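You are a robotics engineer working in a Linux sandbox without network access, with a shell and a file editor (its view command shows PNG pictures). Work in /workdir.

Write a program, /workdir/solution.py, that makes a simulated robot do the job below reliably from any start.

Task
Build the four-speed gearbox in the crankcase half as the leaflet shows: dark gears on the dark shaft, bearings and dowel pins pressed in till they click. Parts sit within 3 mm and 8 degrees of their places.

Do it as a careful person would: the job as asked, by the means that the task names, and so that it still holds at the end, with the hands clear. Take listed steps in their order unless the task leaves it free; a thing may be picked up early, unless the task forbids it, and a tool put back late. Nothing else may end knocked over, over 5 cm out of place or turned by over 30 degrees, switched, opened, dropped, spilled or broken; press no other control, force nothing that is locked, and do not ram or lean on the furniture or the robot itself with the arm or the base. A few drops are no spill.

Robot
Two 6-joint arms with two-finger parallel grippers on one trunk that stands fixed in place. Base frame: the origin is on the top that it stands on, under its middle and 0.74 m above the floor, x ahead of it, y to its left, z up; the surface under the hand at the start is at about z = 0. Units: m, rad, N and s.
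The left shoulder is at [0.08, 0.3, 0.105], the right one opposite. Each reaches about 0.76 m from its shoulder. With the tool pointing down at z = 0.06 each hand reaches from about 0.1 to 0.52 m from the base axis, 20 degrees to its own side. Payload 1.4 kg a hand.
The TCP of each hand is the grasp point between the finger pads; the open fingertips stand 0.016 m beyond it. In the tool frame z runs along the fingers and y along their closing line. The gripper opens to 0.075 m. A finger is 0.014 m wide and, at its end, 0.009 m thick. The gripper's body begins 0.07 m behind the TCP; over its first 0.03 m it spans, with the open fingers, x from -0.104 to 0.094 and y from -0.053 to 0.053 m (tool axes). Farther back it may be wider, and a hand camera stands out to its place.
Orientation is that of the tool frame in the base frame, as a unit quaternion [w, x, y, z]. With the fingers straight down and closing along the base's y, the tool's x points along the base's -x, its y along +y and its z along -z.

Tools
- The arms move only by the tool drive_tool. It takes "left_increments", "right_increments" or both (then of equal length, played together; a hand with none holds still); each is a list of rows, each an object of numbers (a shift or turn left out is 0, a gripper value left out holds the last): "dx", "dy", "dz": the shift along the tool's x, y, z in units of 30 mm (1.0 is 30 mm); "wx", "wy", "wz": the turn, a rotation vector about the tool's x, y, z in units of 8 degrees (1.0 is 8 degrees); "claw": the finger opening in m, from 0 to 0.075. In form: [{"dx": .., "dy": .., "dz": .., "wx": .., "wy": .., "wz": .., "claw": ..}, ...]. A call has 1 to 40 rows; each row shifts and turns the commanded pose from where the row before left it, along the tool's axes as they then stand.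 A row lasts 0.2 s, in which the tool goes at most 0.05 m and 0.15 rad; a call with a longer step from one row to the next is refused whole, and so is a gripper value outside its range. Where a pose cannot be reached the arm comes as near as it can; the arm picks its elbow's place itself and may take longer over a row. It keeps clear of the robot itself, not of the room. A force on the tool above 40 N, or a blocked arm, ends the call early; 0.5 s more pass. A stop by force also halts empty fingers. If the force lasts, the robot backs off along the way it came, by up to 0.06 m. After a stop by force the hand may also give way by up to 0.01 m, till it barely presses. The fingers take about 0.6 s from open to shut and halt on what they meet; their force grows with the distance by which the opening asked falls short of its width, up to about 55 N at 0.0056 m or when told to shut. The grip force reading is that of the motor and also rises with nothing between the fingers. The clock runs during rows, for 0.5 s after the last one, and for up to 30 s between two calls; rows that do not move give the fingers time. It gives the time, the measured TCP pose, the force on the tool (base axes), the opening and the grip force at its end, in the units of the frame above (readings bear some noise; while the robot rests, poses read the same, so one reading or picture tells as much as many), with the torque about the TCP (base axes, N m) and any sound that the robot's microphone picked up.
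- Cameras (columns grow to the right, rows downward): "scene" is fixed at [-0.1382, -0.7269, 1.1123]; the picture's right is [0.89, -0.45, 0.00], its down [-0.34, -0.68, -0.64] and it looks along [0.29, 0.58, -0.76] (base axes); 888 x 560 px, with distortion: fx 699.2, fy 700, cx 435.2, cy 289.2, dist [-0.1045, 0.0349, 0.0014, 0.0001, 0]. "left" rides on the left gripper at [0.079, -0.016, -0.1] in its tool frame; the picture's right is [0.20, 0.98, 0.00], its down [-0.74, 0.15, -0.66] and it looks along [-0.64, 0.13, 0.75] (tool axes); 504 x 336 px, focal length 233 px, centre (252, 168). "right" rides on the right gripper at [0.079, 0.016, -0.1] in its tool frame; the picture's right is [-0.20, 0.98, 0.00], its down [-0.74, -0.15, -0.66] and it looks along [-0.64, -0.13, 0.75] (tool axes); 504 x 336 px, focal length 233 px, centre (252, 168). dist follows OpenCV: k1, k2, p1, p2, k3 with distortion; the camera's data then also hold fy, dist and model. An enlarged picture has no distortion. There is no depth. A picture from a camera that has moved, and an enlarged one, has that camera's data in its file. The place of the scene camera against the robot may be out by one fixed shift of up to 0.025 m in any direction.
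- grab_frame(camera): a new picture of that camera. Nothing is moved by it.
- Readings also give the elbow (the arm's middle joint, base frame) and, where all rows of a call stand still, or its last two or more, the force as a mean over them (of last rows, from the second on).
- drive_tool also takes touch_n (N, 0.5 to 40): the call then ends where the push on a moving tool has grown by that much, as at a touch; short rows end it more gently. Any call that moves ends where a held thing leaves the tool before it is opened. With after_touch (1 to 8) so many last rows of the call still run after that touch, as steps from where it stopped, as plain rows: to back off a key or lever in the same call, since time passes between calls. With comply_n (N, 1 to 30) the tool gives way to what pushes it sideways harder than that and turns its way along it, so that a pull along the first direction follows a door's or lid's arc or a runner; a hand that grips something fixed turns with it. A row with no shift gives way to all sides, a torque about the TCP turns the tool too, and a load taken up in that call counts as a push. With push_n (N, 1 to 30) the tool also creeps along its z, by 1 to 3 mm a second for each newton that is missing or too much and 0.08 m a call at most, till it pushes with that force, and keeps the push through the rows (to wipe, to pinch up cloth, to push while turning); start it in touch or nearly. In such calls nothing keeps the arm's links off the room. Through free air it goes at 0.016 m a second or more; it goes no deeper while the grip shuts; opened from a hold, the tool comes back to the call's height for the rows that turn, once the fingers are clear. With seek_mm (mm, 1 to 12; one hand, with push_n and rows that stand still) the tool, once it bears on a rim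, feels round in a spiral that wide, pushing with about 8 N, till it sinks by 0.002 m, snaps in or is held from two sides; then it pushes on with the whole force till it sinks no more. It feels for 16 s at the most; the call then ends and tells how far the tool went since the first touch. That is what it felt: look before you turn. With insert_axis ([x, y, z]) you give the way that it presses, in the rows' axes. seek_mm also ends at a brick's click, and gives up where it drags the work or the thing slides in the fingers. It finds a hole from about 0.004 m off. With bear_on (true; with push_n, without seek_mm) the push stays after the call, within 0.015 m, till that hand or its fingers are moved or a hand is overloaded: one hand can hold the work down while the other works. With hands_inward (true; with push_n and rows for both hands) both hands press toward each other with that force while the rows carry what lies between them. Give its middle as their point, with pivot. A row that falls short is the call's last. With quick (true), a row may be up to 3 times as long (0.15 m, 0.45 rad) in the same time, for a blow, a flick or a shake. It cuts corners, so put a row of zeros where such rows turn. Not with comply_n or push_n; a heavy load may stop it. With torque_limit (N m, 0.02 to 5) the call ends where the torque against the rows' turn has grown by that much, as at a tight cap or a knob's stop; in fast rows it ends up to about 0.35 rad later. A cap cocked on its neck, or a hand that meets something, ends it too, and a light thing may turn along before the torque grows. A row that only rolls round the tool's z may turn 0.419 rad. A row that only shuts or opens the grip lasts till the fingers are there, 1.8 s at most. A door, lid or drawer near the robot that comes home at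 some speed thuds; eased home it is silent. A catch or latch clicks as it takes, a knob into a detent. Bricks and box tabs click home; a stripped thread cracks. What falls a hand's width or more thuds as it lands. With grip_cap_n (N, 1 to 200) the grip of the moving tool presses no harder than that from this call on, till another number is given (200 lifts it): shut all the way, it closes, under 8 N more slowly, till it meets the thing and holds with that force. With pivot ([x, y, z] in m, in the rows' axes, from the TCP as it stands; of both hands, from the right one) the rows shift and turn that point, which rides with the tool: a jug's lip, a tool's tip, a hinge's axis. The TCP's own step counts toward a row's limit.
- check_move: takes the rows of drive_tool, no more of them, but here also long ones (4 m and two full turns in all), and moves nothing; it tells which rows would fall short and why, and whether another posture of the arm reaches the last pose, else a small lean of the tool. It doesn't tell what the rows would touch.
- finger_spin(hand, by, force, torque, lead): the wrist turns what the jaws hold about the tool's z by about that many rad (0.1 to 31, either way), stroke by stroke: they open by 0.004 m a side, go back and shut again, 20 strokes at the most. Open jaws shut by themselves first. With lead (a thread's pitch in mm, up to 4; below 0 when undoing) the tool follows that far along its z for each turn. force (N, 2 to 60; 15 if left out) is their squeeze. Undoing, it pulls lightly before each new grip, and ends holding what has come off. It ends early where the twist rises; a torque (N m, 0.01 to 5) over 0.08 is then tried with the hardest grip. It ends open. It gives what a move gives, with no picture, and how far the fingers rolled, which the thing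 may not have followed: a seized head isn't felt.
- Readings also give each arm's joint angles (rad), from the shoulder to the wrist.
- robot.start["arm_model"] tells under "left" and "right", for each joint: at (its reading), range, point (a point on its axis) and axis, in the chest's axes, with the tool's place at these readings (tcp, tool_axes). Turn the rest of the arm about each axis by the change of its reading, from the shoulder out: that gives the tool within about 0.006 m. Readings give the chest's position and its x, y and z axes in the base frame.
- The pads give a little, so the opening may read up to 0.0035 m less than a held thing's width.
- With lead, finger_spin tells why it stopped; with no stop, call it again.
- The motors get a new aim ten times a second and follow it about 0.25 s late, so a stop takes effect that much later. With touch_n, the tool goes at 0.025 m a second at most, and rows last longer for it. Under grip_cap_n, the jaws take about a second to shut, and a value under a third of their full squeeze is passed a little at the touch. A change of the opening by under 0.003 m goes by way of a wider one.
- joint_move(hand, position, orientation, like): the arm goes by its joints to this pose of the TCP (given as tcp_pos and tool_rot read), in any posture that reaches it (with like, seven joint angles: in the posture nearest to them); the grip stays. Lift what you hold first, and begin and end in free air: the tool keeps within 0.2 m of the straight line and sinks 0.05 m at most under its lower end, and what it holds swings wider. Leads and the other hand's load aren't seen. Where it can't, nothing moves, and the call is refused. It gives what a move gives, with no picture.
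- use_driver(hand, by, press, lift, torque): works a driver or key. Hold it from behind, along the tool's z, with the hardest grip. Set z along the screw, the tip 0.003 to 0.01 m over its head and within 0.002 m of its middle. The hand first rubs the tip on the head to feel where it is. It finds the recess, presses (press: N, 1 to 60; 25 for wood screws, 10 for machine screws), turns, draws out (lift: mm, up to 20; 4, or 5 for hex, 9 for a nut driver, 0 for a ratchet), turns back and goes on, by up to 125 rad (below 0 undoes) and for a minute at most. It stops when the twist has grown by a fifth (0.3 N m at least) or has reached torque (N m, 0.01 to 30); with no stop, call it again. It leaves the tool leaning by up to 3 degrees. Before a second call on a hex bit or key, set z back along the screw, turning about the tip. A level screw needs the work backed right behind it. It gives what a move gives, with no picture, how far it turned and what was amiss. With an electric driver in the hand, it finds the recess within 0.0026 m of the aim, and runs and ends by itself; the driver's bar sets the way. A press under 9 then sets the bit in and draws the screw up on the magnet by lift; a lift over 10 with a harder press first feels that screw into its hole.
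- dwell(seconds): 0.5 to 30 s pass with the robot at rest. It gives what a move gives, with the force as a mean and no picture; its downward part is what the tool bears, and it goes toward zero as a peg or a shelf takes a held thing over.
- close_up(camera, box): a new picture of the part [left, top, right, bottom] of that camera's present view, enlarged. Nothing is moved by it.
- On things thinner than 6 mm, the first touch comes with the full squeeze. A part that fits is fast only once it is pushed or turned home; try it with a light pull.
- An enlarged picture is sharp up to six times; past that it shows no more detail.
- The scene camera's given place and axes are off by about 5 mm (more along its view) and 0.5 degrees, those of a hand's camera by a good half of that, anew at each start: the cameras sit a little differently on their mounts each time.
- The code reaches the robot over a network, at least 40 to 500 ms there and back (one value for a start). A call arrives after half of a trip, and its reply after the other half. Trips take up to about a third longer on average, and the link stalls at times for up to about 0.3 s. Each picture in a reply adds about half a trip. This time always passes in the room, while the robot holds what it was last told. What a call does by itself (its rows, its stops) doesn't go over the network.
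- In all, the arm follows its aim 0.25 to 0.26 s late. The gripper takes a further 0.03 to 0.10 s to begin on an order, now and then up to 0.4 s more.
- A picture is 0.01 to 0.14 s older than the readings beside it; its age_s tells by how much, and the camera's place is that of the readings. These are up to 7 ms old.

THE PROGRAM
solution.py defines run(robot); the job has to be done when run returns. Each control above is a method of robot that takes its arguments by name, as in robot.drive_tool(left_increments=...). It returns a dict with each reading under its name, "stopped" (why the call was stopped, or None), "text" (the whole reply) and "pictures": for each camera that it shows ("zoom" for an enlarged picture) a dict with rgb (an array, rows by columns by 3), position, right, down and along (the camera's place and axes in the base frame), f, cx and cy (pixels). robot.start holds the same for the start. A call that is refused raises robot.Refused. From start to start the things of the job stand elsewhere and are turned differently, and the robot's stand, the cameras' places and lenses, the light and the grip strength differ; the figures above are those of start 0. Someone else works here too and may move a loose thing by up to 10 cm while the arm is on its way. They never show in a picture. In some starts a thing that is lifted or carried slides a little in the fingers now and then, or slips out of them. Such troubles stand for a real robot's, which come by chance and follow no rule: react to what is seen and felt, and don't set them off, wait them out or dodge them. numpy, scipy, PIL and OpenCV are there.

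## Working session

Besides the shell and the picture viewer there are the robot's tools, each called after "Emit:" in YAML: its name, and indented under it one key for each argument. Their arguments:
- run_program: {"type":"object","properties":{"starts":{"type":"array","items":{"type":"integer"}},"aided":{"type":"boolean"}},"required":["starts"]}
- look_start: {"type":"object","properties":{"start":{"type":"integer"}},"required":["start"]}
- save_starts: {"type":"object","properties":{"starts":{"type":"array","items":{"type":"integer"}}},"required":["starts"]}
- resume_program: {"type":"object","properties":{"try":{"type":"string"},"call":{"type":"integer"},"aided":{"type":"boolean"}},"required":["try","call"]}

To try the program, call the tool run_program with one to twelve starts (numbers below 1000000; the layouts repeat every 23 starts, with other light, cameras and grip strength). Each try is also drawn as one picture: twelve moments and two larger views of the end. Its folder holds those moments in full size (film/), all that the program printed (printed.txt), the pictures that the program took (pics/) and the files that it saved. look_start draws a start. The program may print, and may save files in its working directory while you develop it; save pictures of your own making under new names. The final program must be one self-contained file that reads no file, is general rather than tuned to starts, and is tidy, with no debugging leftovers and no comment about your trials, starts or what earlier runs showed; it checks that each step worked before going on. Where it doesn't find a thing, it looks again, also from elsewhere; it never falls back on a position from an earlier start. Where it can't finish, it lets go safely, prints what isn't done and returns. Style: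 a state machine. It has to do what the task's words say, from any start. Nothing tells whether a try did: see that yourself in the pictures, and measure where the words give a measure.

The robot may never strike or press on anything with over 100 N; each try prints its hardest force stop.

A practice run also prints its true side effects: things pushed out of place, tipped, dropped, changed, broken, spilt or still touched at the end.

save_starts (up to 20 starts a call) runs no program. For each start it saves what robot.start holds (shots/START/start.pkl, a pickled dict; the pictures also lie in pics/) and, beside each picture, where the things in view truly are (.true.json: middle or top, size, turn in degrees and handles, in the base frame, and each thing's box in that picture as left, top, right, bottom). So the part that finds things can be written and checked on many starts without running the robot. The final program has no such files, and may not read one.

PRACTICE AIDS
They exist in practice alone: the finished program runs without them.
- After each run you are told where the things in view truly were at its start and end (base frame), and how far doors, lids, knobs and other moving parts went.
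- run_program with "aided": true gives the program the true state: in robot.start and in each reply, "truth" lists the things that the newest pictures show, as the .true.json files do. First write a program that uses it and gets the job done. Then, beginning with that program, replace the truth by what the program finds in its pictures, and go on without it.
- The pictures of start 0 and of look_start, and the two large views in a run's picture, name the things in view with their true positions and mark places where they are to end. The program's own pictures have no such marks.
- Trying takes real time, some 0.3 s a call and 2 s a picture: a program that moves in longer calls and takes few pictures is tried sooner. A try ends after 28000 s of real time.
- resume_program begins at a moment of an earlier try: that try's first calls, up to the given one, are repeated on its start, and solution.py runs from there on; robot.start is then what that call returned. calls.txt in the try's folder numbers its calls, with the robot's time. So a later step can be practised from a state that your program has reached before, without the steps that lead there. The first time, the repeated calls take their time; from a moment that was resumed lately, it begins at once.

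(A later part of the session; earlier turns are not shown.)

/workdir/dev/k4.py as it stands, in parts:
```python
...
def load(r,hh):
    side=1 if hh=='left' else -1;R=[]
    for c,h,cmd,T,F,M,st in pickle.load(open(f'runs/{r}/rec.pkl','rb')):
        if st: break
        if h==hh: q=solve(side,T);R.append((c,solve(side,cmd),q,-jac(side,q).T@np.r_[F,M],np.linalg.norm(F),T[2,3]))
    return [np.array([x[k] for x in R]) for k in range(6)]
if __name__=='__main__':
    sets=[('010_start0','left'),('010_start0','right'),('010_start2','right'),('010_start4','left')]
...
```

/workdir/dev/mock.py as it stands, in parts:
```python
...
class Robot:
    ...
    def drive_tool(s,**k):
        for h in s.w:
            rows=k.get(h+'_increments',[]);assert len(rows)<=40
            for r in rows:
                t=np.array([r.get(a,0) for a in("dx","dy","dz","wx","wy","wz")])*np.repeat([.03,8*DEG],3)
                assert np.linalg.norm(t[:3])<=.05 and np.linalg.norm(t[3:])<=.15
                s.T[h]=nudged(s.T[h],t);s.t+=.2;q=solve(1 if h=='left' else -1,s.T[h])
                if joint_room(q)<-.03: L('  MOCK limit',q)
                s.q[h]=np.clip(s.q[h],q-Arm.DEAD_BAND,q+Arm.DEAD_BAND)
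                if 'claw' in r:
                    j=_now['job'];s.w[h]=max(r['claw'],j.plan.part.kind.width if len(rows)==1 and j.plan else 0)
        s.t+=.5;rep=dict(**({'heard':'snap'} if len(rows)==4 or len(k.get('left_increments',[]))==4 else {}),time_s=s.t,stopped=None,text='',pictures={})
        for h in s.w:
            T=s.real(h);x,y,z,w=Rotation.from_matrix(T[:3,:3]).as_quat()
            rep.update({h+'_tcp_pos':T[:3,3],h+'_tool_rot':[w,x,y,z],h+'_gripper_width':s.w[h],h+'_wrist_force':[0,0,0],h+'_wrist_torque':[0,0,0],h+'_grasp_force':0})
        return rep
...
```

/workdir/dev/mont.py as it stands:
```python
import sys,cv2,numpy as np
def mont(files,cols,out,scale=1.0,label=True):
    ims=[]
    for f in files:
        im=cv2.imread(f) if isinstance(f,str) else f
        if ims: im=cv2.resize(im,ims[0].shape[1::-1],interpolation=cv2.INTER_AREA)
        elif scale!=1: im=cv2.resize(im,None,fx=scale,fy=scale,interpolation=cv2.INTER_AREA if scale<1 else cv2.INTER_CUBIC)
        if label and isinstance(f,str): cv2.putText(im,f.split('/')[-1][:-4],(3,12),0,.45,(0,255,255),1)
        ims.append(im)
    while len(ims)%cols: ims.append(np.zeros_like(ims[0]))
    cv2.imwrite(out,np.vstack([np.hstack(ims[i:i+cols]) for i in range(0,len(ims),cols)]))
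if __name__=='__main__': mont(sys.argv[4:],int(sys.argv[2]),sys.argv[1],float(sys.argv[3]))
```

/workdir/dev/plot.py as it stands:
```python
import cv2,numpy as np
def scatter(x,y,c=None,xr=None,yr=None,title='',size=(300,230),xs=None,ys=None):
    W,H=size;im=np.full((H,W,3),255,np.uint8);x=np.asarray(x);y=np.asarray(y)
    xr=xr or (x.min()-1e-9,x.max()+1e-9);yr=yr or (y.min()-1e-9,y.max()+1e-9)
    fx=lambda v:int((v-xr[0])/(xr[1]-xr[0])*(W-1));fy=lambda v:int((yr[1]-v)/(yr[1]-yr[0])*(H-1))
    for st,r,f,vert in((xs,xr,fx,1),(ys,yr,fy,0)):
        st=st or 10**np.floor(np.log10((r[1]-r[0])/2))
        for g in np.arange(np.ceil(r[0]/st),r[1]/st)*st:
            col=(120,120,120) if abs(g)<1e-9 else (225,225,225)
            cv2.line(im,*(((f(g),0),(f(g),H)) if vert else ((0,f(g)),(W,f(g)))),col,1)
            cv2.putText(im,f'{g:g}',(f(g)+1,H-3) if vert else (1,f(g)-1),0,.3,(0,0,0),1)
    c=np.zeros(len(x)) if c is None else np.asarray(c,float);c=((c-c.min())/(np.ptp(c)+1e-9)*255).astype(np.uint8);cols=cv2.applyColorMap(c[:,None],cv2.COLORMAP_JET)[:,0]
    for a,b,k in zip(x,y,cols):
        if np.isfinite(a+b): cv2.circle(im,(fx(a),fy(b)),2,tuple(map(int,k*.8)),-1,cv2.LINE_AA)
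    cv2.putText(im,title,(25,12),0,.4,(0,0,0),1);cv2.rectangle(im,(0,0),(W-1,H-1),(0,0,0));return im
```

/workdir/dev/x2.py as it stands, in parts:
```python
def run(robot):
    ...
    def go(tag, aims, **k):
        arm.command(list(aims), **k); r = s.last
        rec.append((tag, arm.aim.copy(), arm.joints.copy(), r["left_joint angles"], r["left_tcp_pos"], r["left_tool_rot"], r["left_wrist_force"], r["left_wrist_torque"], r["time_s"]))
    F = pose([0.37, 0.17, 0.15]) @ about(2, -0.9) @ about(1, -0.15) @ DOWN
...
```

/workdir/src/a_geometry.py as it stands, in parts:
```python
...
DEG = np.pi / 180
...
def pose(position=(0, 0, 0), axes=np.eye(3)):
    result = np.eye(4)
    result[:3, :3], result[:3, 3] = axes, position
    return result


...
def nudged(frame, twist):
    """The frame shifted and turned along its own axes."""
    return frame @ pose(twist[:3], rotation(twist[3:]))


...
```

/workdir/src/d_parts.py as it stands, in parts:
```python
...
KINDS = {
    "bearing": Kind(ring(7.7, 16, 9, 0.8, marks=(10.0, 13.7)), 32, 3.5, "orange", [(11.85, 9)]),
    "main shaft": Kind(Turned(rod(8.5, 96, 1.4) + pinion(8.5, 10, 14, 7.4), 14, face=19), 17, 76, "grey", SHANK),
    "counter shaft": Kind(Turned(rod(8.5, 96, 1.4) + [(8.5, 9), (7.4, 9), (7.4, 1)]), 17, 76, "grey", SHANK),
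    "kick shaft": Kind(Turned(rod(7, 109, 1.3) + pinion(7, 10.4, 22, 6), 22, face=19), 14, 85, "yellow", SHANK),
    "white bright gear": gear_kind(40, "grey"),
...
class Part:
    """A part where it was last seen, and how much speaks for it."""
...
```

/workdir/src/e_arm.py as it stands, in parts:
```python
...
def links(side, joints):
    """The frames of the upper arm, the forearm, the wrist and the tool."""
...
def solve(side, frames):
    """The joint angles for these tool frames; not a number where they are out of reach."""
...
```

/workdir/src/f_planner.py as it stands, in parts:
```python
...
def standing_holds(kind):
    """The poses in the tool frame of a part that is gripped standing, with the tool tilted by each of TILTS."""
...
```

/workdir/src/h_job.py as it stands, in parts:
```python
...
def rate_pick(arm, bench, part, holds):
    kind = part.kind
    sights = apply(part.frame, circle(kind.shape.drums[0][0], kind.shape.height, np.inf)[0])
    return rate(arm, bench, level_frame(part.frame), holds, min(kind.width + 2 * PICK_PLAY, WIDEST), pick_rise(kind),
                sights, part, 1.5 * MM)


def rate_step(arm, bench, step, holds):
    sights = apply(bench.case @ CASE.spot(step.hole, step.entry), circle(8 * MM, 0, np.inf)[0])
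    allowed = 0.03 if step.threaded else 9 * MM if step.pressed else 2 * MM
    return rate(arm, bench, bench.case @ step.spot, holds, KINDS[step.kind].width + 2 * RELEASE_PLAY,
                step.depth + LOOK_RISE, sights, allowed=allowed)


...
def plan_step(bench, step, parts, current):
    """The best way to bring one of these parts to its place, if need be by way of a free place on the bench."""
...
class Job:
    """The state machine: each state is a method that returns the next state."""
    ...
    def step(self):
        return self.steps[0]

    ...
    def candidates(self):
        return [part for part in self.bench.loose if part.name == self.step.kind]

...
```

```bash
cd /workdir && cat > dev/k6.py <<'E'
from common import *
from plot import scatter
np.set_printoptions(precision=1,suppress=True,linewidth=170)
ims=[]
for r in ('011_start0','011_start1'):
    rec=pickle.load(open(f'/workdir/runs/{r}/x2.pkl','rb'))
    print(r,rec[1][3:6])
    for tag,aim,q,ja,p,rot,F,T,t in rec:
        if tag in('still','cycle3','cycle1','cycle8') or tag=='dither' and r[-1]=='0':
            d=links(1,q)[-1][:3,3]-links(1,aim)[-1][:3,3]
            print(tag,(aim-q)*1e3,'ja-q',(np.array(ja)[[0,1,3,4,5,6]]-q)*1e3,'miss',d*1e3,F)
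    for tg,idx in(('step',1),('side',0)):
        S=[x for x in rec if x[0]==tg];A=np.array([x[1] for x in S]);Q=np.array([x[2] for x in S])
        for j in range(6): ims.append(scatter((A[:,j]-A[0,j])*1e3 if np.ptp(A[:,j])>.003 else np.arange(len(A)),(A-Q)[:,j]*1e3,np.arange(len(A)),yr=(-32,32),title=f'{tg} j{j+1}',ys=10))
cv2.imwrite('/workdir/dev/a.png',np.vstack([np.hstack(ims[i:i+6]) for i in (0,6,12,18)]))
E
cd dev && python3 k6.py
```

```text
011_start0 ([0.421, 0.307, 0.0, 1.375, 1.347, 1.508, -0.468], [0.3722, 0.1708, 0.1447], [0.056, 0.431, 0.9, -0.03])
still [  2.3 -27.2  13.3  -8.9  -5.9  -3.3] ja-q [ 0.7 -0.6 -0.9 -0.5  0.1  1.5] miss [ 2.2  0.8 -5.3] [2.6, -0.8, 0.8]
still [  2.3 -27.2  13.3  -8.9  -5.9  -3.3] ja-q [ 0.7 -0.6 -0.9 -0.5  0.1  1.5] miss [ 2.2  0.8 -5.3] [3.2, -0.2, 1.7]
still [  2.2 -26.8  12.3  -8.3  -5.9  -3.5] ja-q [ 0.6 -0.2  0.2  0.   0.   1.4] miss [ 2.1  0.8 -5.4] [1.9, -0.4, 1.1]
cycle3 [  1.9 -26.6  13.6  -9.7  -5.9  -3.8] ja-q [ 0.3 -0.3 -1.1 -0.6  0.   1. ] miss [ 1.8  0.8 -5. ] [2.7, -1.2, 1.5]
cycle3 [  1.6 -26.9  15.1 -11.   -5.9  -4. ] ja-q [ 0.  -0.5  0.4  0.1 -0.   0.8] miss [ 1.8  0.7 -4.7] [2.1, -1.5, 0.7]
cycle3 [  0.5 -27.5  20.1 -11.3  -6.   -5.2] ja-q [-0.1 -1.1  0.4 -0.1 -0.1 -0.4] miss [ 2.6 -0.1 -3.7] [2.2, -1.1, 0.8]
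cycle3 [  0.7 -26.   18.2 -10.9  -6.   -5.1] ja-q [ 0.1 -1.7  0.5  0.3 -0.  -0.3] miss [ 2.3  0.1 -3.7] [2.9, -1.4, 0.8]
cycle3 [ -0.7 -26.7  21.  -10.9  -8.1  -6.4] ja-q [-1.3 -2.3  1.3 -1.8 -2.2 -1.6] miss [ 2.8 -0.3 -3.2] [2.4, -0.6, 0.9]
cycle3 [  0.1 -25.8  17.1  -8.   -6.   -5.8] ja-q [-0.5 -1.4  1.5  0.1 -0.1 -1. ] miss [ 2.6 -0.3 -3.9] [2.2, -0.9, 1.6]
cycle3 [ -0.5 -25.4  16.8  -4.1  -5.8  -3.8] ja-q [-1.1 -1.1  1.2  0.1  0.1  1. ] miss [ 3.4 -0.8 -3.9] [2.4, -1.2, 0.6]
cycle1 [ -2.6 -25.3  25.7  -5.1  -5.8  -4.3] ja-q [-1.2 -0.9  1.  -0.9  0.1  0.5] miss [ 4.7 -2.2 -1.7] [1.6, -1.4, 1.0]
cycle1 [ -2.6 -25.5  37.2 -10.3  -5.8  -6.4] ja-q [ 0.8 -1.1  0.6  0.8  0.1 -1.6] miss [ 5.8 -2.8  1.1] [0.0, -0.7, 0.6]
cycle1 [ -4.8 -24.8  35.3  -7.   -5.7  -4.2] ja-q [ 0.6  1.5 -1.4  1.2  0.2  0.6] miss [ 5.9 -3.6  0.8] [1.4, -0.2, 1.1]
cycle1 [ -6.8 -26.3  49.3 -13.4  -5.9  -6.3] ja-q [-0.4  0.  -1.4  1.7  0.  -1.5] miss [ 7.  -4.9  3.8] [1.0, 0.5, 0.6]
cycle1 [ -7.6 -36.   56.9 -13.2  -3.9  -6.3] ja-q [ 0.8 -2.6  2.2 -2.  -0.  -1.5] miss [ 8.6 -6.3  2.5] [0.9, -0.5, 1.1]
cycle1 [-11.  -42.7  66.9 -16.6  -4.2  -6.1] ja-q [-0.6 -2.3  2.2 -1.4 -0.3  0.7] miss [ 9.6 -8.   2.8] [0.9, 0.3, 0.9]
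cycle1 [-14.4 -46.7  73.4 -16.8  -6.5  -6.7] ja-q [-1.  -1.3  1.7 -1.7 -2.5  0.1] miss [10.6 -9.4  3.1] [0.5, -0.8, 0.4]
cycle8 [-14.1 -48.1  64.8 -14.9  -4.5  -6.3] ja-q [-0.7 -0.7  0.1  0.3 -0.6  0.5] miss [ 9.3 -9.   0.5] [-0.5, -0.8, 1.4]
cycle8 [-15.  -47.5  69.7 -16.3  -4.6  -7.3] ja-q [-1.6 -0.2  0.1 -0.2 -0.7 -0.5] miss [ 9.8 -9.6  1.9] [0.6, 0.0, 1.0]
cycle8 [-13.8 -46.9  62.9 -14.1  -4.5  -6. ] ja-q [-0.4  0.4  0.2  1.  -0.6  0.8] miss [ 9.1 -8.8  0.4] [0.9, -0.7, 1.3]
cycle8 [-14.7 -48.3  70.3 -16.2  -4.6  -7.1] ja-q [ 0.7 -0.9  0.6 -1.  -0.6 -0.2] miss [10.  -9.6  1.8] [1.1, -0.3, 1.6]
cycle8 [-14.6 -48.3  67.2 -13.   -4.5  -6.9] ja-q [ 0.8  1.1 -1.5  0.2 -0.6  1.9] miss [10.1 -9.6  1. ] [0.8, -0.4, 0.5]
cycle8 [-15.3 -48.9  65.9 -15.1  -4.7  -7.5] ja-q [ 0.1  0.4 -0.8  0.1 -0.8  1.3] miss [ 9.3 -9.5  0.5] [1.3, 0.1, 1.5]
cycle8 [-14.9 -49.8  71.5 -17.8  -4.6  -7.1] ja-q [ 0.5 -0.4 -0.2  0.3 -0.7  1.7] miss [ 9.9 -9.6  1.6] [0.5, -0.1, 1.0]
dither [-20.3 -60.4  48.9  -0.3  -3.6 -14.8] ja-q [ 0.1 -0.6  0.8 -0.1  0.3 -1. ] miss [  8.6 -11.6  -7.7] [-0.3, 1.0, -0.8]
dither [-19.8 -63.7  70.9  -8.9  -3.5 -14.6] ja-q [ 0.6 -0.3 -1.1 -0.6  0.4  1.2] miss [ 10.9 -12.5  -3.4] [-0.2, 0.7, -0.8]
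dither [-20.5 -65.4  79.4  -9.6  -5.7 -17.2] ja-q [-0.1  1.2 -2.7  0.7 -1.8 -0.4] miss [ 12.4 -13.2  -1.8] [1.5, -0.9, 1.2]
dither [-20.5 -68.4  78.9 -10.2  -3.8 -18.1] ja-q [-0.1 -0.1 -0.7 -0.   0.1 -1.3] miss [ 12.2 -13.5  -2.9] [0.4, 0.8, 0.5]
dither [-19.9 -70.4  74.  -11.2  -3.9 -19. ] ja-q [ 0.5  0.1 -0.4 -1.5  0.1 -0.2] miss [ 11.2 -12.8  -4.7] [1.1, -0.7, 0.5]
dither [-21.5 -69.2  60.9  -7.3  -4.1 -20.3] ja-q [-1.1 -0.9  1.4 -2.2 -0.2 -1.5] miss [  9.2 -12.5  -7.5] [-1.0, 0.4, -0.2]
dither [-21.2 -66.3  65.1  -6.5  -3.9 -18.5] ja-q [-0.8 -0.7  1.   0.9 -0.   0.3] miss [ 10.2 -12.8  -5.6] [-0.6, 0.4, -1.1]
dither [-21.6 -64.5  58.7  -5.8  -4.  -18.8] ja-q [-1.2 -1.   2.7 -2.5 -0.1  0. ] miss [  9.  -12.4  -6.6] [-2.8, 0.8, -0.4]
dither [-22.1 -59.7  65.1  -9.   -6.  -19.4] ja-q [-1.7  0.1 -1.  -0.8 -2.1 -0.6] miss [  9.3 -12.4  -3.5] [0.2, -0.7, -0.2]
dither [-21.6 -63.   75.6 -12.2  -4.  -19.2] ja-q [ 0.8  0.4 -1.4  0.2 -0.1 -0.4] miss [ 10.6 -13.2  -2. ] [-0.1, -0.1, 0.1]
dither [-22.7 -64.2  73.9  -5.1  -4.  -19.5] ja-q [-0.3  1.4 -3.2  3.2 -0.1 -0.7] miss [ 11.8 -14.2  -2.8] [1.5, -0.5, 2.2]
dither [-22.5 -67.7  77.5  -9.3  -4.  -19.2] ja-q [-0.1  0.6 -2.1  0.8 -0.  -0.4] miss [ 11.8 -14.1  -3. ] [0.1, 0.0, -0.4]
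dither [-22.6 -70.5  70.9  -8.   -4.1 -19.8] ja-q [-0.2  0.   0.4  0.8 -0.2 -1. ] miss [ 10.9 -13.7  -5.5] [0.3, 0.1, -0.1]
dither [-22.5 -66.9  56.   -0.7  -4.1 -19.7] ja-q [-0.1  1.4 -2.6  0.5 -0.2 -0.8] miss [  9.5 -13.   -8. ] [0.5, 0.3, -0.4]
dither [-22.1 -64.6  60.   -1.1  -4.  -19.5] ja-q [ 0.3  1.  -1.1  0.3 -0.1 -0.7] miss [ 10.2 -13.2  -6.3] [-0.8, 0.2, -0.8]
dither [-22.5 -63.9  53.5  -1.1  -4.1 -19.6] ja-q [-0.1 -1.5  2.5 -0.8 -0.2 -0.8] miss [  8.9 -12.7  -7.7] [-1.8, 1.2, -2.1]
011_start1 ([0.417, 0.302, 0.0, 1.375, 1.351, 1.515, -0.463], [0.3721, 0.1728, 0.1462], [0.057, 0.427, 0.902, -0.027])
still [  5.2 -22.6  13.1 -11.1 -12.   -9.1] ja-q [-0.4 -1.  -1.   1.3  0.9  0.7] miss [ 2.1  2.8 -3.8] [2.9, -1.6, 0.5]
still [  5.1 -22.3  12.6 -10.9 -12.   -9.2] ja-q [-0.5 -0.7  0.5  1.4  0.9  0.6] miss [ 2.   2.8 -3.8] [2.5, 0.1, 1.3]
still [  5.  -21.8  11.6 -10.4 -12.   -9.3] ja-q [-0.6 -0.2 -0.5  2.   0.9  0.5] miss [ 1.9  2.8 -3.9] [2.8, -1.5, 1.2]
cycle3 [  4.5 -23.5  10.1  -9.2 -11.9  -5.3] ja-q [ 0.9 -0.1 -0.6 -0.1  1.1 -0.5] miss [ 1.8  2.8 -4.8] [2.4, -0.6, 0.4]
cycle3 [  3.2 -22.7  12.4  -8.4 -11.8  -4.9] ja-q [-0.4  0.6 -2.2  0.7  1.1 -0.1] miss [ 2.3  2.1 -4. ] [3.1, 0.3, 0.5]
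cycle3 [  2.9 -22.8  10.9  -6.8 -11.9  -5.2] ja-q [-0.7  0.6 -1.8  1.3  1.  -0.4] miss [ 2.3  2.  -4.4] [2.5, -1.8, 1.6]
cycle3 [  2.2 -23.5  12.7  -7.7 -11.9  -5. ] ja-q [ 0.6 -0.2  0.   0.4 -0.9 -0.2] miss [ 2.4  1.7 -4.2] [1.6, -1.2, 1.5]
cycle3 [  1.7 -21.9  13.6  -6.2 -11.8  -5.7] ja-q [ 0.1  1.4 -1.1  2.  -0.9 -0.8] miss [ 2.8  1.3 -3.5] [1.7, 0.0, 1.1]
cycle3 [  1.2 -23.4  16.2  -9.3 -11.9  -6.1] ja-q [-0.4 -2.   1.5 -1.1 -1.  -1.3] miss [ 2.6  1.2 -3.3] [1.8, -0.7, 0.2]
cycle3 [  1.9 -22.4  22.   -8.3  -9.6  -4. ] ja-q [ 1.3 -1.   0.4 -0.2  1.3  0.8] miss [ 4.   0.5 -1.6] [0.2, 0.5, 0.6]
cycle1 [  0.5 -23.5  20.3  -5.4  -9.8  -5.4] ja-q [-0.1 -2.1  2.6 -3.3  1.2 -0.6] miss [ 4.1 -0.1 -2.4] [0.9, -0.1, 0.6]
cycle1 [ -0.3 -22.1  25.4  -5.8  -9.6  -5.5] ja-q [ 1.1  1.3 -1.3  0.3  1.3 -0.7] miss [ 4.9 -0.8 -0.7] [1.6, -0.5, 1.1]
cycle1 [ -4.7 -22.2  34.4  -8.5 -11.8  -5.4] ja-q [ 0.7  1.1 -2.2  0.6 -0.9  1.4] miss [ 5.7 -2.4  1.5] [1.3, -0.3, -0.3]
cycle1 [ -5.5 -24.   38.9  -7.3  -9.7  -4.7] ja-q [ 0.9  0.3 -1.7  1.8  1.2  2.1] miss [ 6.7 -3.5  2. ] [0.4, -0.2, 0.3]
cycle1 [ -8.7 -31.5  51.9 -10.6 -10.1  -7.1] ja-q [-0.3 -0.1 -0.7  2.5 -1.1 -0.3] miss [ 8.3 -5.5  2.8] [0.6, 0.3, 0.5]
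cycle1 [ -9.9 -39.8  55.7 -10.  -10.4  -9. ] ja-q [ 0.5  0.6 -2.   3.1 -1.5 -2.2] miss [ 9.2 -6.4  1. ] [0.0, 0.0, 1.6]
cycle1 [-11.7 -44.8  61.8 -13.1 -10.7 -10.8] ja-q [-1.3  0.6 -0.9  2.  -1.8 -1.9] miss [ 9.6 -7.3  0.9] [1.1, -1.0, 1.0]
cycle8 [-12.3 -47.   65.6 -14.6 -10.7 -11.3] ja-q [ 0.1  0.3 -1.1  0.5 -1.8 -1.5] miss [10.  -7.7  1.1] [1.2, 0.0, 0.9]
cycle8 [-11.8 -48.2  67.9 -19.9  -8.6  -9.1] ja-q [ 0.6 -0.8 -0.8  0.2  0.3  0.7] miss [ 9.3 -7.5  1.3] [1.1, -0.6, 1.0]
cycle8 [-12.9 -47.2  64.7 -13.6 -10.7 -10.1] ja-q [-0.5  2.1 -2.   1.6 -1.8 -0.3] miss [10.  -7.9  0.8] [1.4, -0.2, 1.1]
cycle8 [-12.5 -49.6  66.2 -16.8  -8.7  -9.7] ja-q [-0.1 -0.2  1.5 -1.6  0.2  0.1] miss [ 9.6 -7.9  0.4] [1.4, -1.2, 0.4]
cycle8 [-13.5 -48.   61.6 -13.7 -10.9 -10.6] ja-q [-0.1  1.3 -1.  -0.5 -1.9 -0.8] miss [ 9.3 -7.8 -0.2] [1.5, -0.7, 2.0]
cycle8 [-12.6 -49.2  66.9 -15.9  -8.7  -9.9] ja-q [-0.2  0.2  0.2  0.3  0.2 -0.1] miss [ 9.9 -8.1  0.7] [1.4, -0.3, 0.6]
cycle8 [-13.2 -50.1  66.4 -16.5  -8.8 -10.4] ja-q [ 0.2 -0.7  1.8 -0.3  0.1 -0.6] miss [ 9.6 -8.2  0.3] [1.5, -0.2, 0.5]
```

View /workdir/dev/a.png

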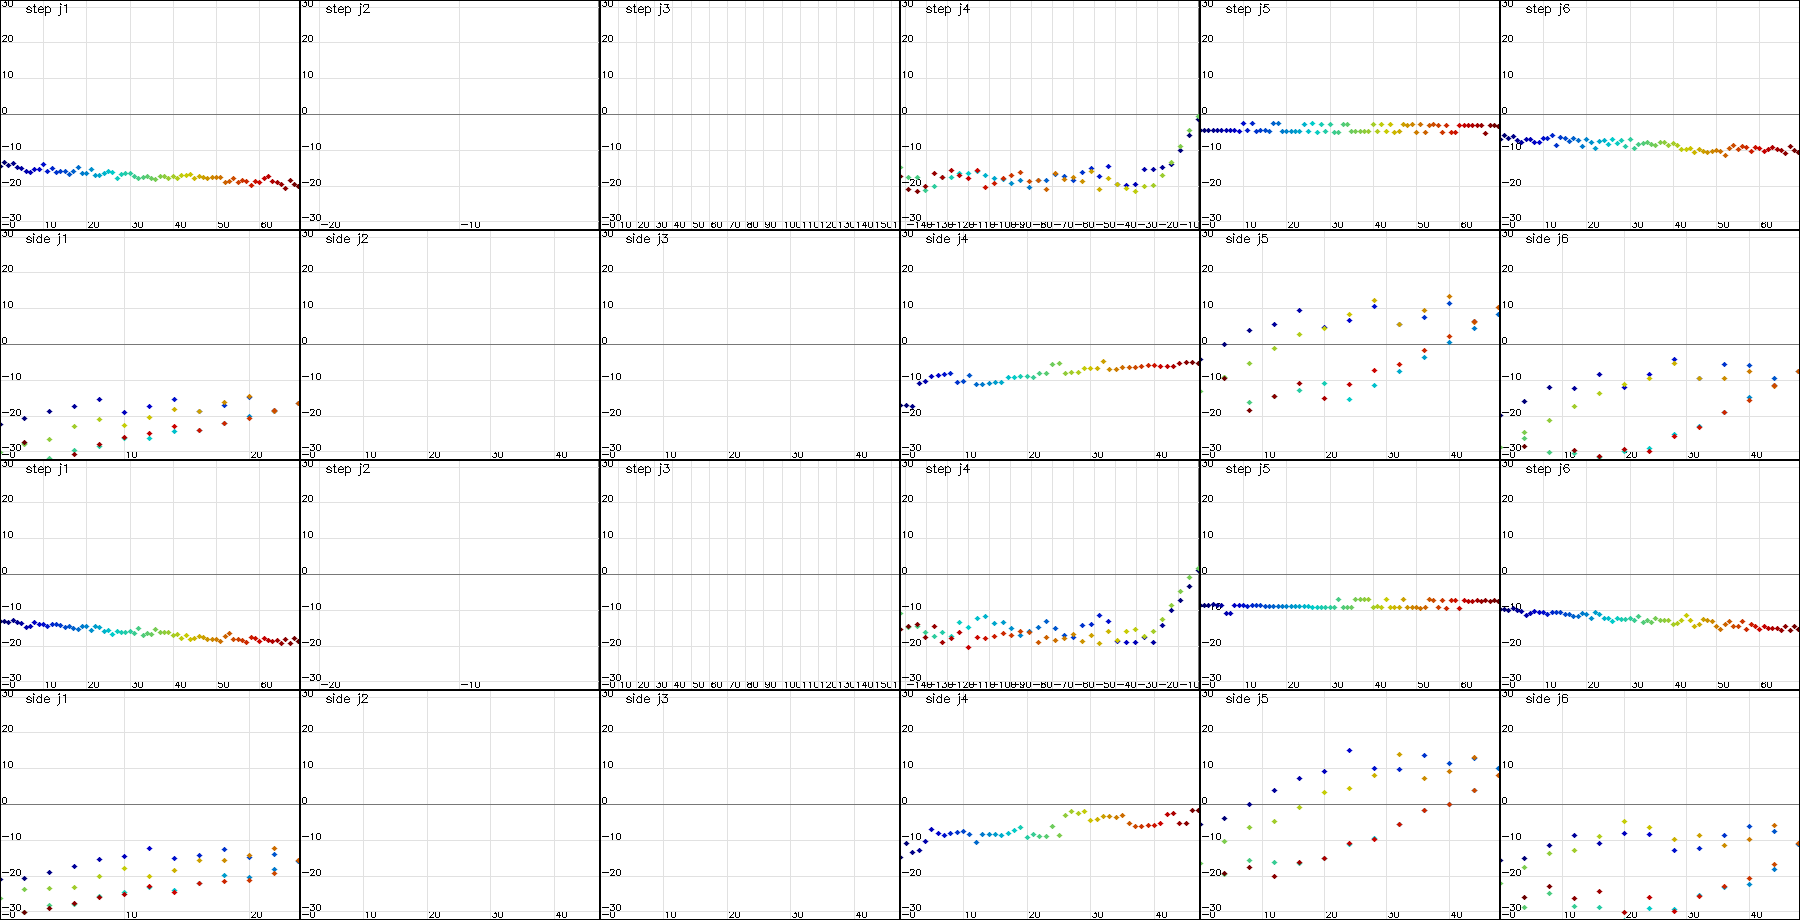

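```bash
cd /workdir && cat > dev/k7.py <<'E'
from common import *
from plot import scatter
np.set_printoptions(precision=1,suppress=True,linewidth=170)
src=open('/workdir/dev/x2.py').read()
def replay(st):
    start=pickle.load(open(f'/workdir/shots/{st}/start.pkl','rb'));calls=[]
    class R:
        class Refused(Exception): pass
        def drive_tool(s,**k): calls.append(k['left_increments']);return dict(start,stopped=None)
    R.start=start;g=dict(globals());g['pickle']=type('P',(),dict(dump=staticmethod(lambda *a:0)));g['open']=lambda *a:0
    exec(src,g);g['run'](R());return start,calls
data={st:(replay(st),pickle.load(open(f'/workdir/runs/011_start{st}/x2.pkl','rb'))) for st in (0,1)}
def errs(st,a,b,T0=None):
    (start,calls),rec=data[st];w,x,y,z=start['left_tool_rot']
    T=pose(start['left_tcp_pos'],Rotation.from_quat([x,y,z,w]).as_matrix());E=[]
    for rows,r in zip(calls,rec):
        for row in rows:
            t=np.array([row.get(k,0) for k in("dx","dy","dz","wx","wy","wz")])*np.repeat([.03,8*DEG],3)
            q=np.repeat([a,b],3);T=nudged(T,np.round(t/q)*q)
        E.append(solve(1,T)-r[2])
    return np.array(E)*1e3
if __name__=='__main__':
    tags=np.array([r[0] for r in data[0][1]])
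    for a in (1e-9,1e-4,3e-5,1.5e-4):
        for b in (1e-9,1e-4,1e-3,np.radians(.1),np.radians(.08),np.radians(.01)):
            print(a,round(b,5),*[errs(st,a,b).std(0) for st in (0,1)],errs(0,a,b)[tags=='side'].std(0))
E
cd dev && python3 k7.py
```

```text
1e-09 0.0 [ 6.8 12.6 17.   6.2  5.3  7.2] [ 7.  13.4 17.1  6.2  6.8  5.9] [4.9 0.7 2.  2.9 9.2 9. ]
1e-09 0.0001 [ 6.6 12.2 16.9  6.6  5.4  7.7] [ 6.9 13.  16.9  6.7  6.9  6.2] [4.9 0.8 2.  2.9 9.2 9. ]
1e-09 0.001 [ 5.6 14.4 17.8  5.4  9.4  5.5] [ 6.  15.2 18.1  5.5 11.3  5.1] [4.7 1.8 2.8 3.7 8.9 8.8]
1e-09 0.00175 [ 6.7 14.  17.3  6.3  5.6  7.4] [ 6.9 14.7 17.5  6.3  7.2  6.1] [5.1 0.8 1.9 2.9 9.6 8.7]
1e-09 0.0014 [10.2  9.9 17.2 10.8 11.1 12.5] [10.3 10.7 16.8 10.8  9.9 10.9] [4.4 0.9 2.  2.9 8.2 7.8]
1e-09 0.00017 [ 6.7 12.7 17.1  6.1  5.3  8. ] [ 6.9 13.5 17.1  6.2  6.7  6.5] [4.9 0.8 2.  2.9 9.2 9.2]
0.0001 0.0 [3.  8.4 9.1 6.1 5.5 6.7] [3.  8.1 7.9 6.3 7.  5.7] [4.8 0.7 1.9 2.7 9.2 9. ]
0.0001 0.0001 [2.9 8.3 9.5 6.6 5.6 7. ] [3.  8.  8.3 6.7 7.2 5.8] [4.8 0.8 1.9 2.7 9.2 8.9]
0.0001 0.001 [3.3 9.2 7.8 5.3 9.7 6.3] [ 3.6  8.9  6.9  5.4 11.7  6.3] [4.6 1.7 2.2 3.5 8.9 8.8]
0.0001 0.00175 [3.  9.1 8.5 6.2 5.8 6.7] [3.1 8.8 7.3 6.3 7.4 5.7] [5.  0.8 1.9 2.7 9.6 8.7]
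0.0001 0.0014 [ 6.4  8.7 13.5 10.8 10.9 10.6] [ 6.3  8.2 12.1 10.9  9.7  9. ] [4.4 1.  2.1 2.7 8.2 7.8]
0.0001 0.00017 [2.9 8.5 9.  6.1 5.5 7.2] [3.  8.2 7.8 6.2 7.  5.9] [4.8 0.8 1.9 2.7 9.2 9.1]
3e-05 0.0 [ 6.8 12.6 17.6  6.2  5.3  7.2] [ 7.  13.4 17.7  6.3  6.8  5.9] [5.  0.7 2.  2.9 9.3 9.1]
3e-05 0.0001 [ 6.6 12.2 17.5  6.6  5.4  7.7] [ 6.9 13.  17.5  6.7  6.9  6.3] [5.  0.8 2.  2.9 9.3 9.1]
3e-05 0.001 [ 5.6 14.4 18.4  5.7  9.4  5.6] [ 6.  15.2 18.8  5.7 11.3  5.1] [4.8 1.8 2.8 3.7 8.9 8.9]
3e-05 0.00175 [ 6.7 14.  17.9  6.3  5.6  7.4] [ 6.9 14.8 18.1  6.3  7.2  6.1] [5.2 0.7 1.9 2.9 9.6 8.8]
3e-05 0.0014 [10.2  9.9 17.6 10.7 11.1 12.5] [10.3 10.7 17.3 10.7  9.9 10.9] [4.5 0.9 2.  2.9 8.2 7.8]
3e-05 0.00017 [ 6.7 12.8 17.6  6.2  5.3  8.1] [ 6.9 13.5 17.7  6.2  6.7  6.5] [4.9 0.8 1.9 2.9 9.2 9.2]
0.00015 0.0 [ 8.8 12.9 33.6 19.4  5.2  9.8] [ 8.9 13.6 34.  19.1  6.6  8.1] [4.7 0.8 2.1 2.9 9.2 8.9]
0.00015 0.0001 [ 8.6 12.4 33.4 19.3  5.3 10.4] [ 8.7 13.2 33.8 19.   6.7  8.6] [4.7 0.8 2.2 3.  9.2 8.9]
0.00015 0.001 [ 6.2 14.8 34.7 20.1  9.   7.1] [ 6.5 15.4 35.1 19.9 10.9  5.8] [4.6 1.6 2.2 3.3 8.9 8.7]
0.00015 0.00175 [ 8.6 14.4 34.1 19.4  5.5 10.1] [ 8.7 15.1 34.5 19.1  6.9  8.4] [4.9 0.8 2.2 3.  9.6 8.6]
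0.00015 0.0014 [13.1  9.7 32.4 19.6 11.5 15.8] [13.1 10.5 32.6 19.3 10.3 14.1] [4.3 1.  2.3 3.  8.2 7.7]
0.00015 0.00017 [ 8.7 13.  33.7 19.4  5.2 10.8] [ 8.8 13.7 34.  19.1  6.5  9. ] [4.7 0.8 2.1 2.9 9.2 9. ]
```

```bash
cd /workdir && cat > dev/k8.py <<'E'
from k7 import *
ims=[]
for j in range(6):
    row=[]
    for st,b in ((0,1e-9),(1,1e-9)):
        E=errs(st,1e-4,b);tags=[r[0] for r in data[st][1]];c=[sorted(set(tags)).index(t) for t in tags]
        row.append(scatter(np.arange(len(E)),E[:,j],c,yr=(-35,35),title=f'j{j+1} start {st}',size=(900,200),ys=5,xs=10))
    ims.append(np.hstack(row))
cv2.imwrite('/workdir/dev/a.png',np.vstack(ims))
E
cd dev && python3 k8.py
```

```text
(no output)
```

View /workdir/dev/a.png

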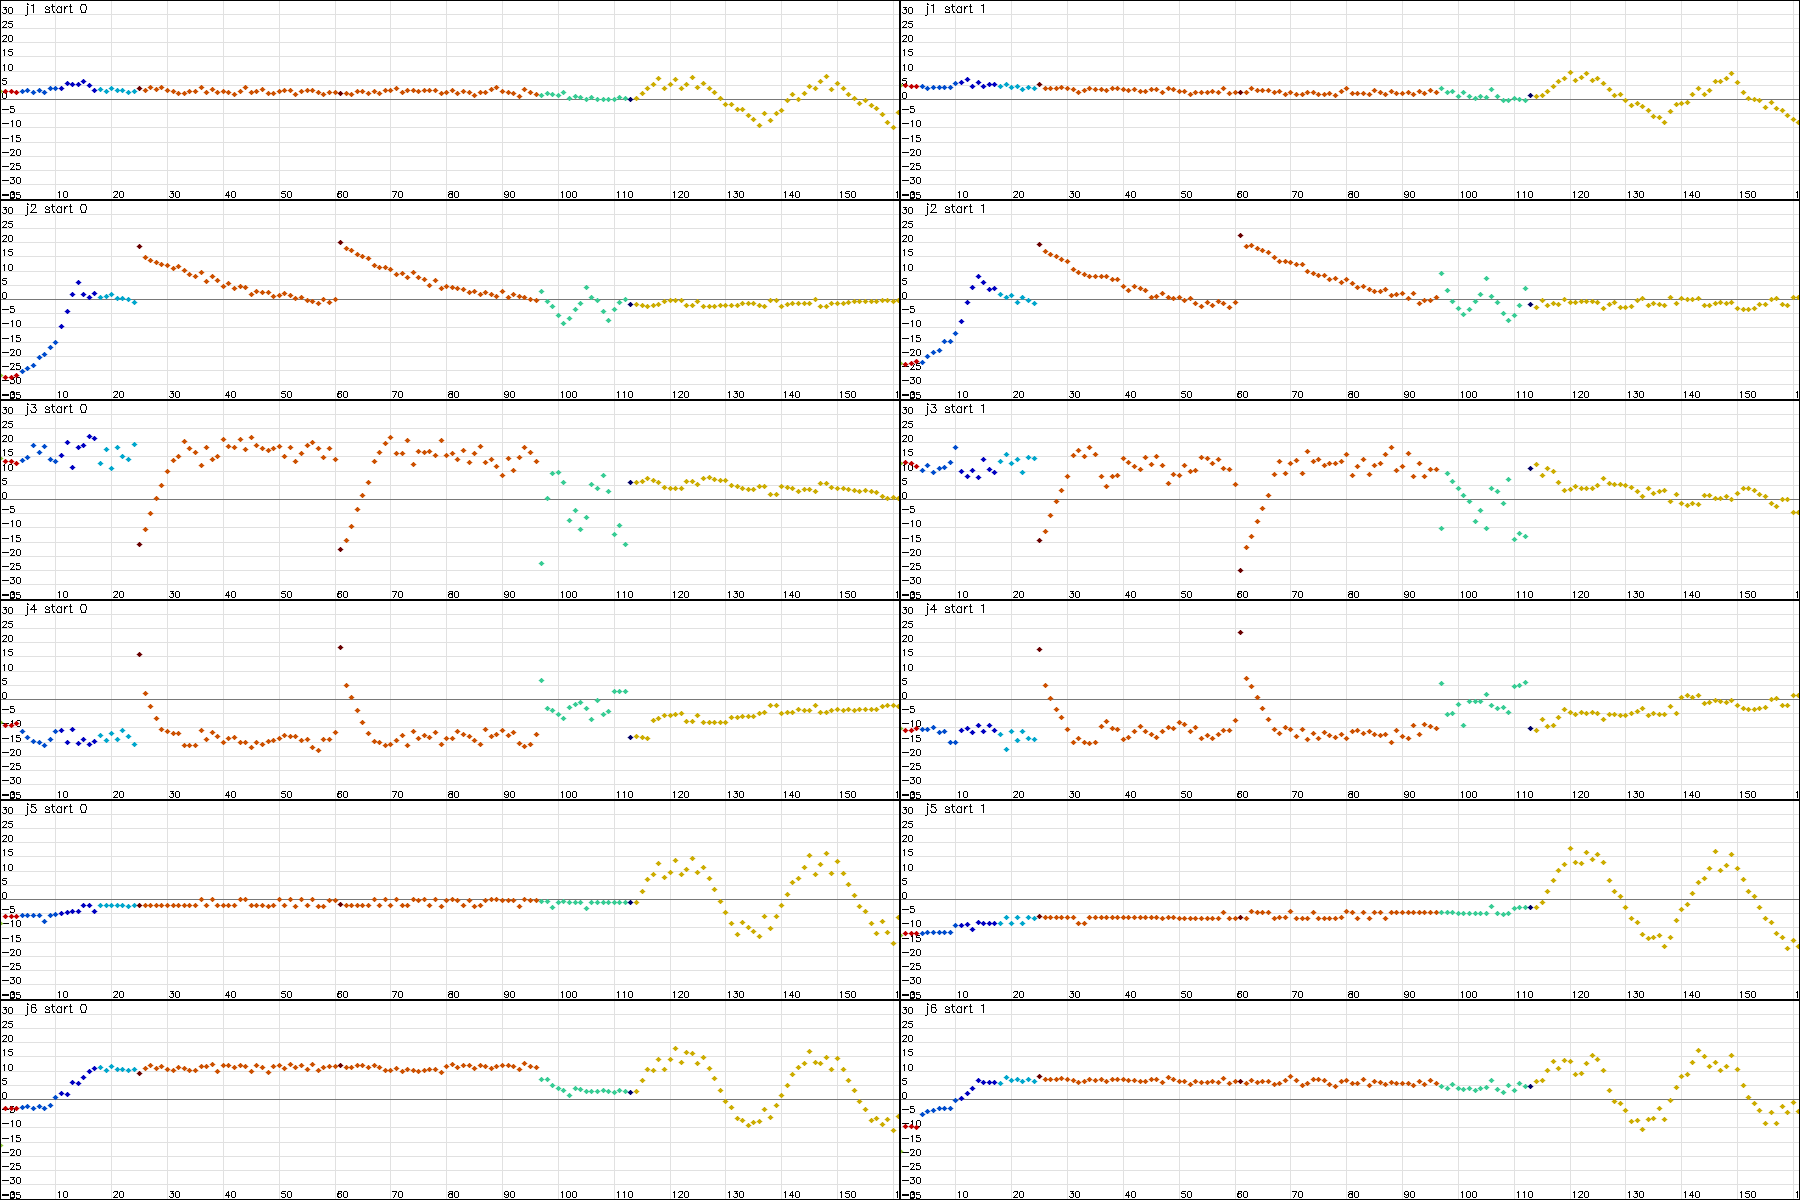

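```bash
cd /workdir
cat > dev/st.py <<'E'
from common import *
def load_state(run,n,start=None):
    st=int(run.split('start')[1])%23 if start is None else start
    class R: start=pickle.load(open(f'/workdir/shots/{st if st<12 else 0}/start.pkl','rb'))
    job=Job(R());d=pickle.load(open(f'/workdir/runs/{run}/state{n:02d}.pkl','rb'))
    for a,s in zip(job.arms,d['arms']):
        c=a.calibration;c.values,c.covariance,c.learnt_at,a.mount=s['values'],s['covariance'],s['learnt_at'],s['mount']
    b=job.bench;b.case,b.card,b.holder=d['case'],d['card'],d['holder'];b.loose=[Part(*p) for p in d['loose']];b.built=[Part(*p) for p in d['built']]
    job.steps=job.steps[n:];job.lookout.whole.pose=d['scene'];return job
E
cat > dev/p2.py <<'E'
from st import *
job=load_state('010_start0',8);b=job.bench
for p in b.loose+b.built: print(p.name,p.frame[:3,3]*1e3,p.frame[:2,2]/DEG)
holds=standing_holds(KINDS[job.step.kind])
for arm in b.arms:
    put=rate_step(arm,b,job.step,holds);print(arm.name,'put',put.cost.min(1),np.where(np.isfinite(put.cost),put.short,1).min(1)*1e3)
    pick=rate_pick(arm,b,job.candidates()[0],holds);print('pick',pick.cost.min(1),np.where(pick.short>0,pick.short,1).min(1)*1e3)
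print(plan_step(b,job.step,job.candidates(),None).cost)
E
cd dev && python3 p2.py; grep -n -A3 "SEARCH" ../runs/010_start0/log.txt | cut -c1-200 | head; grep -n "missing" -A1 ../runs/010_start0/log.txt | cut -c1-900
```

```text
yellow bright gear [240.1  196.21  -0.37] [-0.03 -0.05]
yellow dark gear [335.54 446.23  -3.87] [-0.06 -0.1 ]
blue bright gear [239.01 458.74  -3.92] [-0.03 -0.04]
blue dark gear [251.48 332.56  -0.28] [0.01 0.01]
spacer ring [ 263.34 -231.97   -1.41] [0.06 0.08]
spacer ring [197.99 -30.38   0.72] [-0.    0.03]
bronze bush [ 146.83 -124.07    0.53] [0.03 0.11]
bronze bush [ 218.22 -136.02    1.07] [-0.01  0.09]
shift drum [506.51 206.29   6.98] [0.22 0.01]
dowel pin [522.78  49.6    0.14] [0.02 0.03]
dowel pin [ 585.02 -231.93    0.57] [-0.02  0.09]
bearing [378.75 164.93  26.  ] [0. 0.]
bearing [378.63 124.43  26.  ] [-0. -0.]
main shaft [378.75 164.93  26.  ] [-0.06 -0.81]
counter shaft [378.63 124.43  26.  ] [ 0.11 -0.68]
white bright gear [378.63 124.43  35.  ] [0. 0.]
kick shaft [378.49  77.43  26.  ] [ 0. -0.]
red dark gear [378.75 164.93  50.  ] [0. 0.]
red bright gear [378.63 124.43  50.  ] [-0.  0.]
left put [3.04 3.22 3.6   inf 6.12 3.67 3.2  2.93 2.79 2.72 2.72 2.75 2.81] [   0.      0.      0.   1000.     17.98    0.      0.      0.      0.      0.      0.      0.      0.  ]
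pick [inf inf inf inf inf inf inf inf inf inf inf inf inf] [3.57 3.57 3.57 3.57 3.54 3.51 3.49 3.46 3.44 3.42 3.4  3.38 3.37]
right put [ inf  inf  inf  inf  inf  inf  inf  inf  inf  inf 3.5  3.54 4.72] [1000. 1000. 1000. 1000. 1000. 1000. 1000. 1000. 1000. 1000.    0.    0.    0.]
pick [inf inf inf inf inf inf inf inf inf inf inf inf inf] [1000. 1000. 1000. 1000. 1000. 1000. 1000. 1000. 1000. 1000. 1000. 1000. 1000.]
inf
8:   7   13.5 SEARCH 
9-  14   62.9     . drive l 15  p [250.7 423.1 379. ] F [-0.3  0.6 -2.3] w 74.7 0.0  
10-  15   66.7     . drive r 15  p [ 251.3 -426.   380. ] F [ 0.2  1.4 -1.6] w 75.0 0.1  
11-  22   89.8     . drive r 21  p [295.1  24.8 184. ] F [-1.2 -2.9 -1.1] w 75.0 0.0  
6:   7   13.5   case [378.6 124.4   0. ] card [565.6  99.4   0. ] missing ['bearing', 'main shaft', 'counter shaft', 'kick shaft', 'white bright gear', 'red bright gear', 'red dark gear', 'yellow bright gear', 'yellow dark gear', 'blue bright gear', 'blue dark gear', 'spacer ring', 'bronze bush', 'shift drum', 'dowel pin']
7-   7   13.5    
--
37:  59  187.2   case [378.6 124.4   0. ] card [565.6  99.4   0. ] missing []
38-  59  187.2    bearing [297. -15.] 115; bearing [273. -91.] 111; main shaft [471. -98.] 90; counter shaft [ 464. -151.] 134; kick shaft [153. -11.] 62; white bright gear [449. 332.] 209; red bright gear [222.  65.] 115; red dark gear [508. 429.] 97; yellow bright gear [240. 196.] 197; yellow dark gear [336. 446.] 127; blue bright gear [239. 459.] 199; blue dark gear [252. 333.] 174; spacer ring [ 263. -232.] 127; spacer ring [198. -30.] 120; bronze bush [ 147. -124.] 117; bronze bush [ 218. -136.] 91; shift drum [507. 206.] 115; dowel pin [523.  50.] 40; dowel pin [ 585. -232.] 36
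```

```bash
cd /workdir && tail -42 runs/010_start2/log.txt | grep -v "Not done" | cut -c1-330
```

```text
 183  306.3   fit Case q0.79 n507 d [-0.6 -0.7 -0.2] [ 0.1  0.  -0.2] at [ 348.9 -282.1   -0.2] z [ 0.  -0.1]
 184  306.3   fit counter shaft q0.78 n154 d [ 0.6 -0.3 -2. ] [ 0.5  1.6 13.8] at [ 350.1 -281.6   24. ] z [ 1.6 -0.3]
 184  306.3   fit counter shaft q0.73 n168 d [ 0.2 -0.1  0.1] [ 0.2  0.5 -8.4] at [ 349.7 -281.5   26.1] z [ 0.7 -0.3]
 184  306.3   fit counter shaft q0.73 n168 d [ 0.2 -0.1  0.1] [ 2.5  0.9 14.3] at [ 349.7 -281.5   26.1] z [ 0.7 -0.3]
 184  306.3   fit counter shaft q0.73 n168 d [ 0.2 -0.1  0.2] [ -2.6   2.3 -10. ] at [ 349.7 -281.5   26.2] z [ 0.6 -0.3]
 184  306.3    truth [ 360. -298.   74.] tilt 0 z [ 26. 122.]
 184  306.3 CHOOSE ('white bright gear', 'counter')
 184  306.3   plan right  cost 8.0 tilt 15.0 spins 60.0 -48.5 short 25.7 from [158.  -32.8] to [ 349.5 -281.3   35. ]
 184  306.3 APPROACH 
 185  312.7     . drive r 18  p [180.8 -76.1  53.8] F [0.4 0.1 1.3] w 73.2 0.0  
 186  312.7   fit white bright gear q0.84 n337 d [0.8 2.2 1.1] [ 0.6 -0.2 -0.3] at [158.8 -30.5   2.4] z [-0.2 -0.6]
 186  312.7    truth [167. -51.   8.] tilt 0 z [ 0. 15.]
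 186  312.7 GRASP 
 187  314.8     . drive r 3  p [189.6 -75.1  40.4] F [0.5 0.5 1.1] w 73.2 0.1  
 188  315.9     . drive r 2  p [186.7 -74.6  40.4] F [1.1 1.9 0.4] w 73.2 0.0  
 189  317.0     . drive r 2  p [184.4 -74.1  39.3] F [-0.3 -1.2  0.9] w 73.2 0.1  
 189  317.0   settle True 3 [-0.6  0.1 -0.2]
 190  318.5     . drive r 4  p [183.9 -74.8  19.7] F [-0.9  1.   0.7] w 73.2 0.0  
 191  318.5   fit white bright gear q0.88 n323 d [-1.3  0.5  0. ] [0.3 0.1 0.1] at [157.4 -31.2   0. ] z [ 0.1 -0.3]
 191  318.5   settle True 0 [ 0.4 -1.1 -0.1]
 192  320.7     . drive r 1  p [183.4 -74.8  19.1] F [-0.5  0.5  3.4] w 57.9 56.2  
 193  322.4     . drive r 5  p [181.1 -78.5  36. ] F [ 0.  -0.2 -3.4] w 57.9 55.9  
 194  322.4   fit white bright gear q0.86 n294 d [ 0.2 -0.7  0.2] [ 0.3 -0.1 -0.2] at [156.1 -35.6  17.9] z [0.4 0.1]
 194  322.4   hold [ 1.4 -0.1 20.1] [-14.1   0.3] w 57.9
 194  322.4 CARRY 
 195  326.5     . drive r 26  p [ 280.3 -133.3  187.1] F [-0.4  2.5  0.3] w 0.0 40.1 stopped in row 14 (right hand): the held thing left the tool; the commanded pose is now the measured one {'heard': 'thud', 'stopped in row 14 (right hand)': 'the held thing left the tool; the commanded pose is now the measured one'}
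 195  326.5     TEXT ['heard: thud', 'stopped in row 14 (right hand): the held thing left the tool; the commanded pose is now the measured one']
 195  326.5   EXC Interrupted('stopped in row 14 (right hand): the held thing left the tool; the commanded pose is now the measured one') ['carry:1637', 'travel:1407', 'follow:810', 'command:801', 'send:783']
 195  326.5 RECOVER 
 195  326.5 RETIRE 
 196  330.5     . drive r 16  p [ 255.4 -430.6  374.6] F [-0.3  0.4 -1.8] w 0.0 40.3  
 196  330.5 calib left [0. 0. 0. 0. 0. 0. 0. 0. 0. 0. 0. 0. 0.] [0. 0. 0.] [0. 0. 0.]
 196  330.5 calib right [ 0.1  0.5 -0.1 -6.8 -0.6  2.1 -0.2  0.7 -0.3 -0.4 -0.3  0.1  0.2] [-40.2  12.5  -0.3] [-0.2 -0.7  0. ]
```

View /workdir/runs/010_start2/film/11_370s.png

```text
The path /workdir/runs/010_start2/film/11_370s.png does not exist. Please provide a valid path.
```

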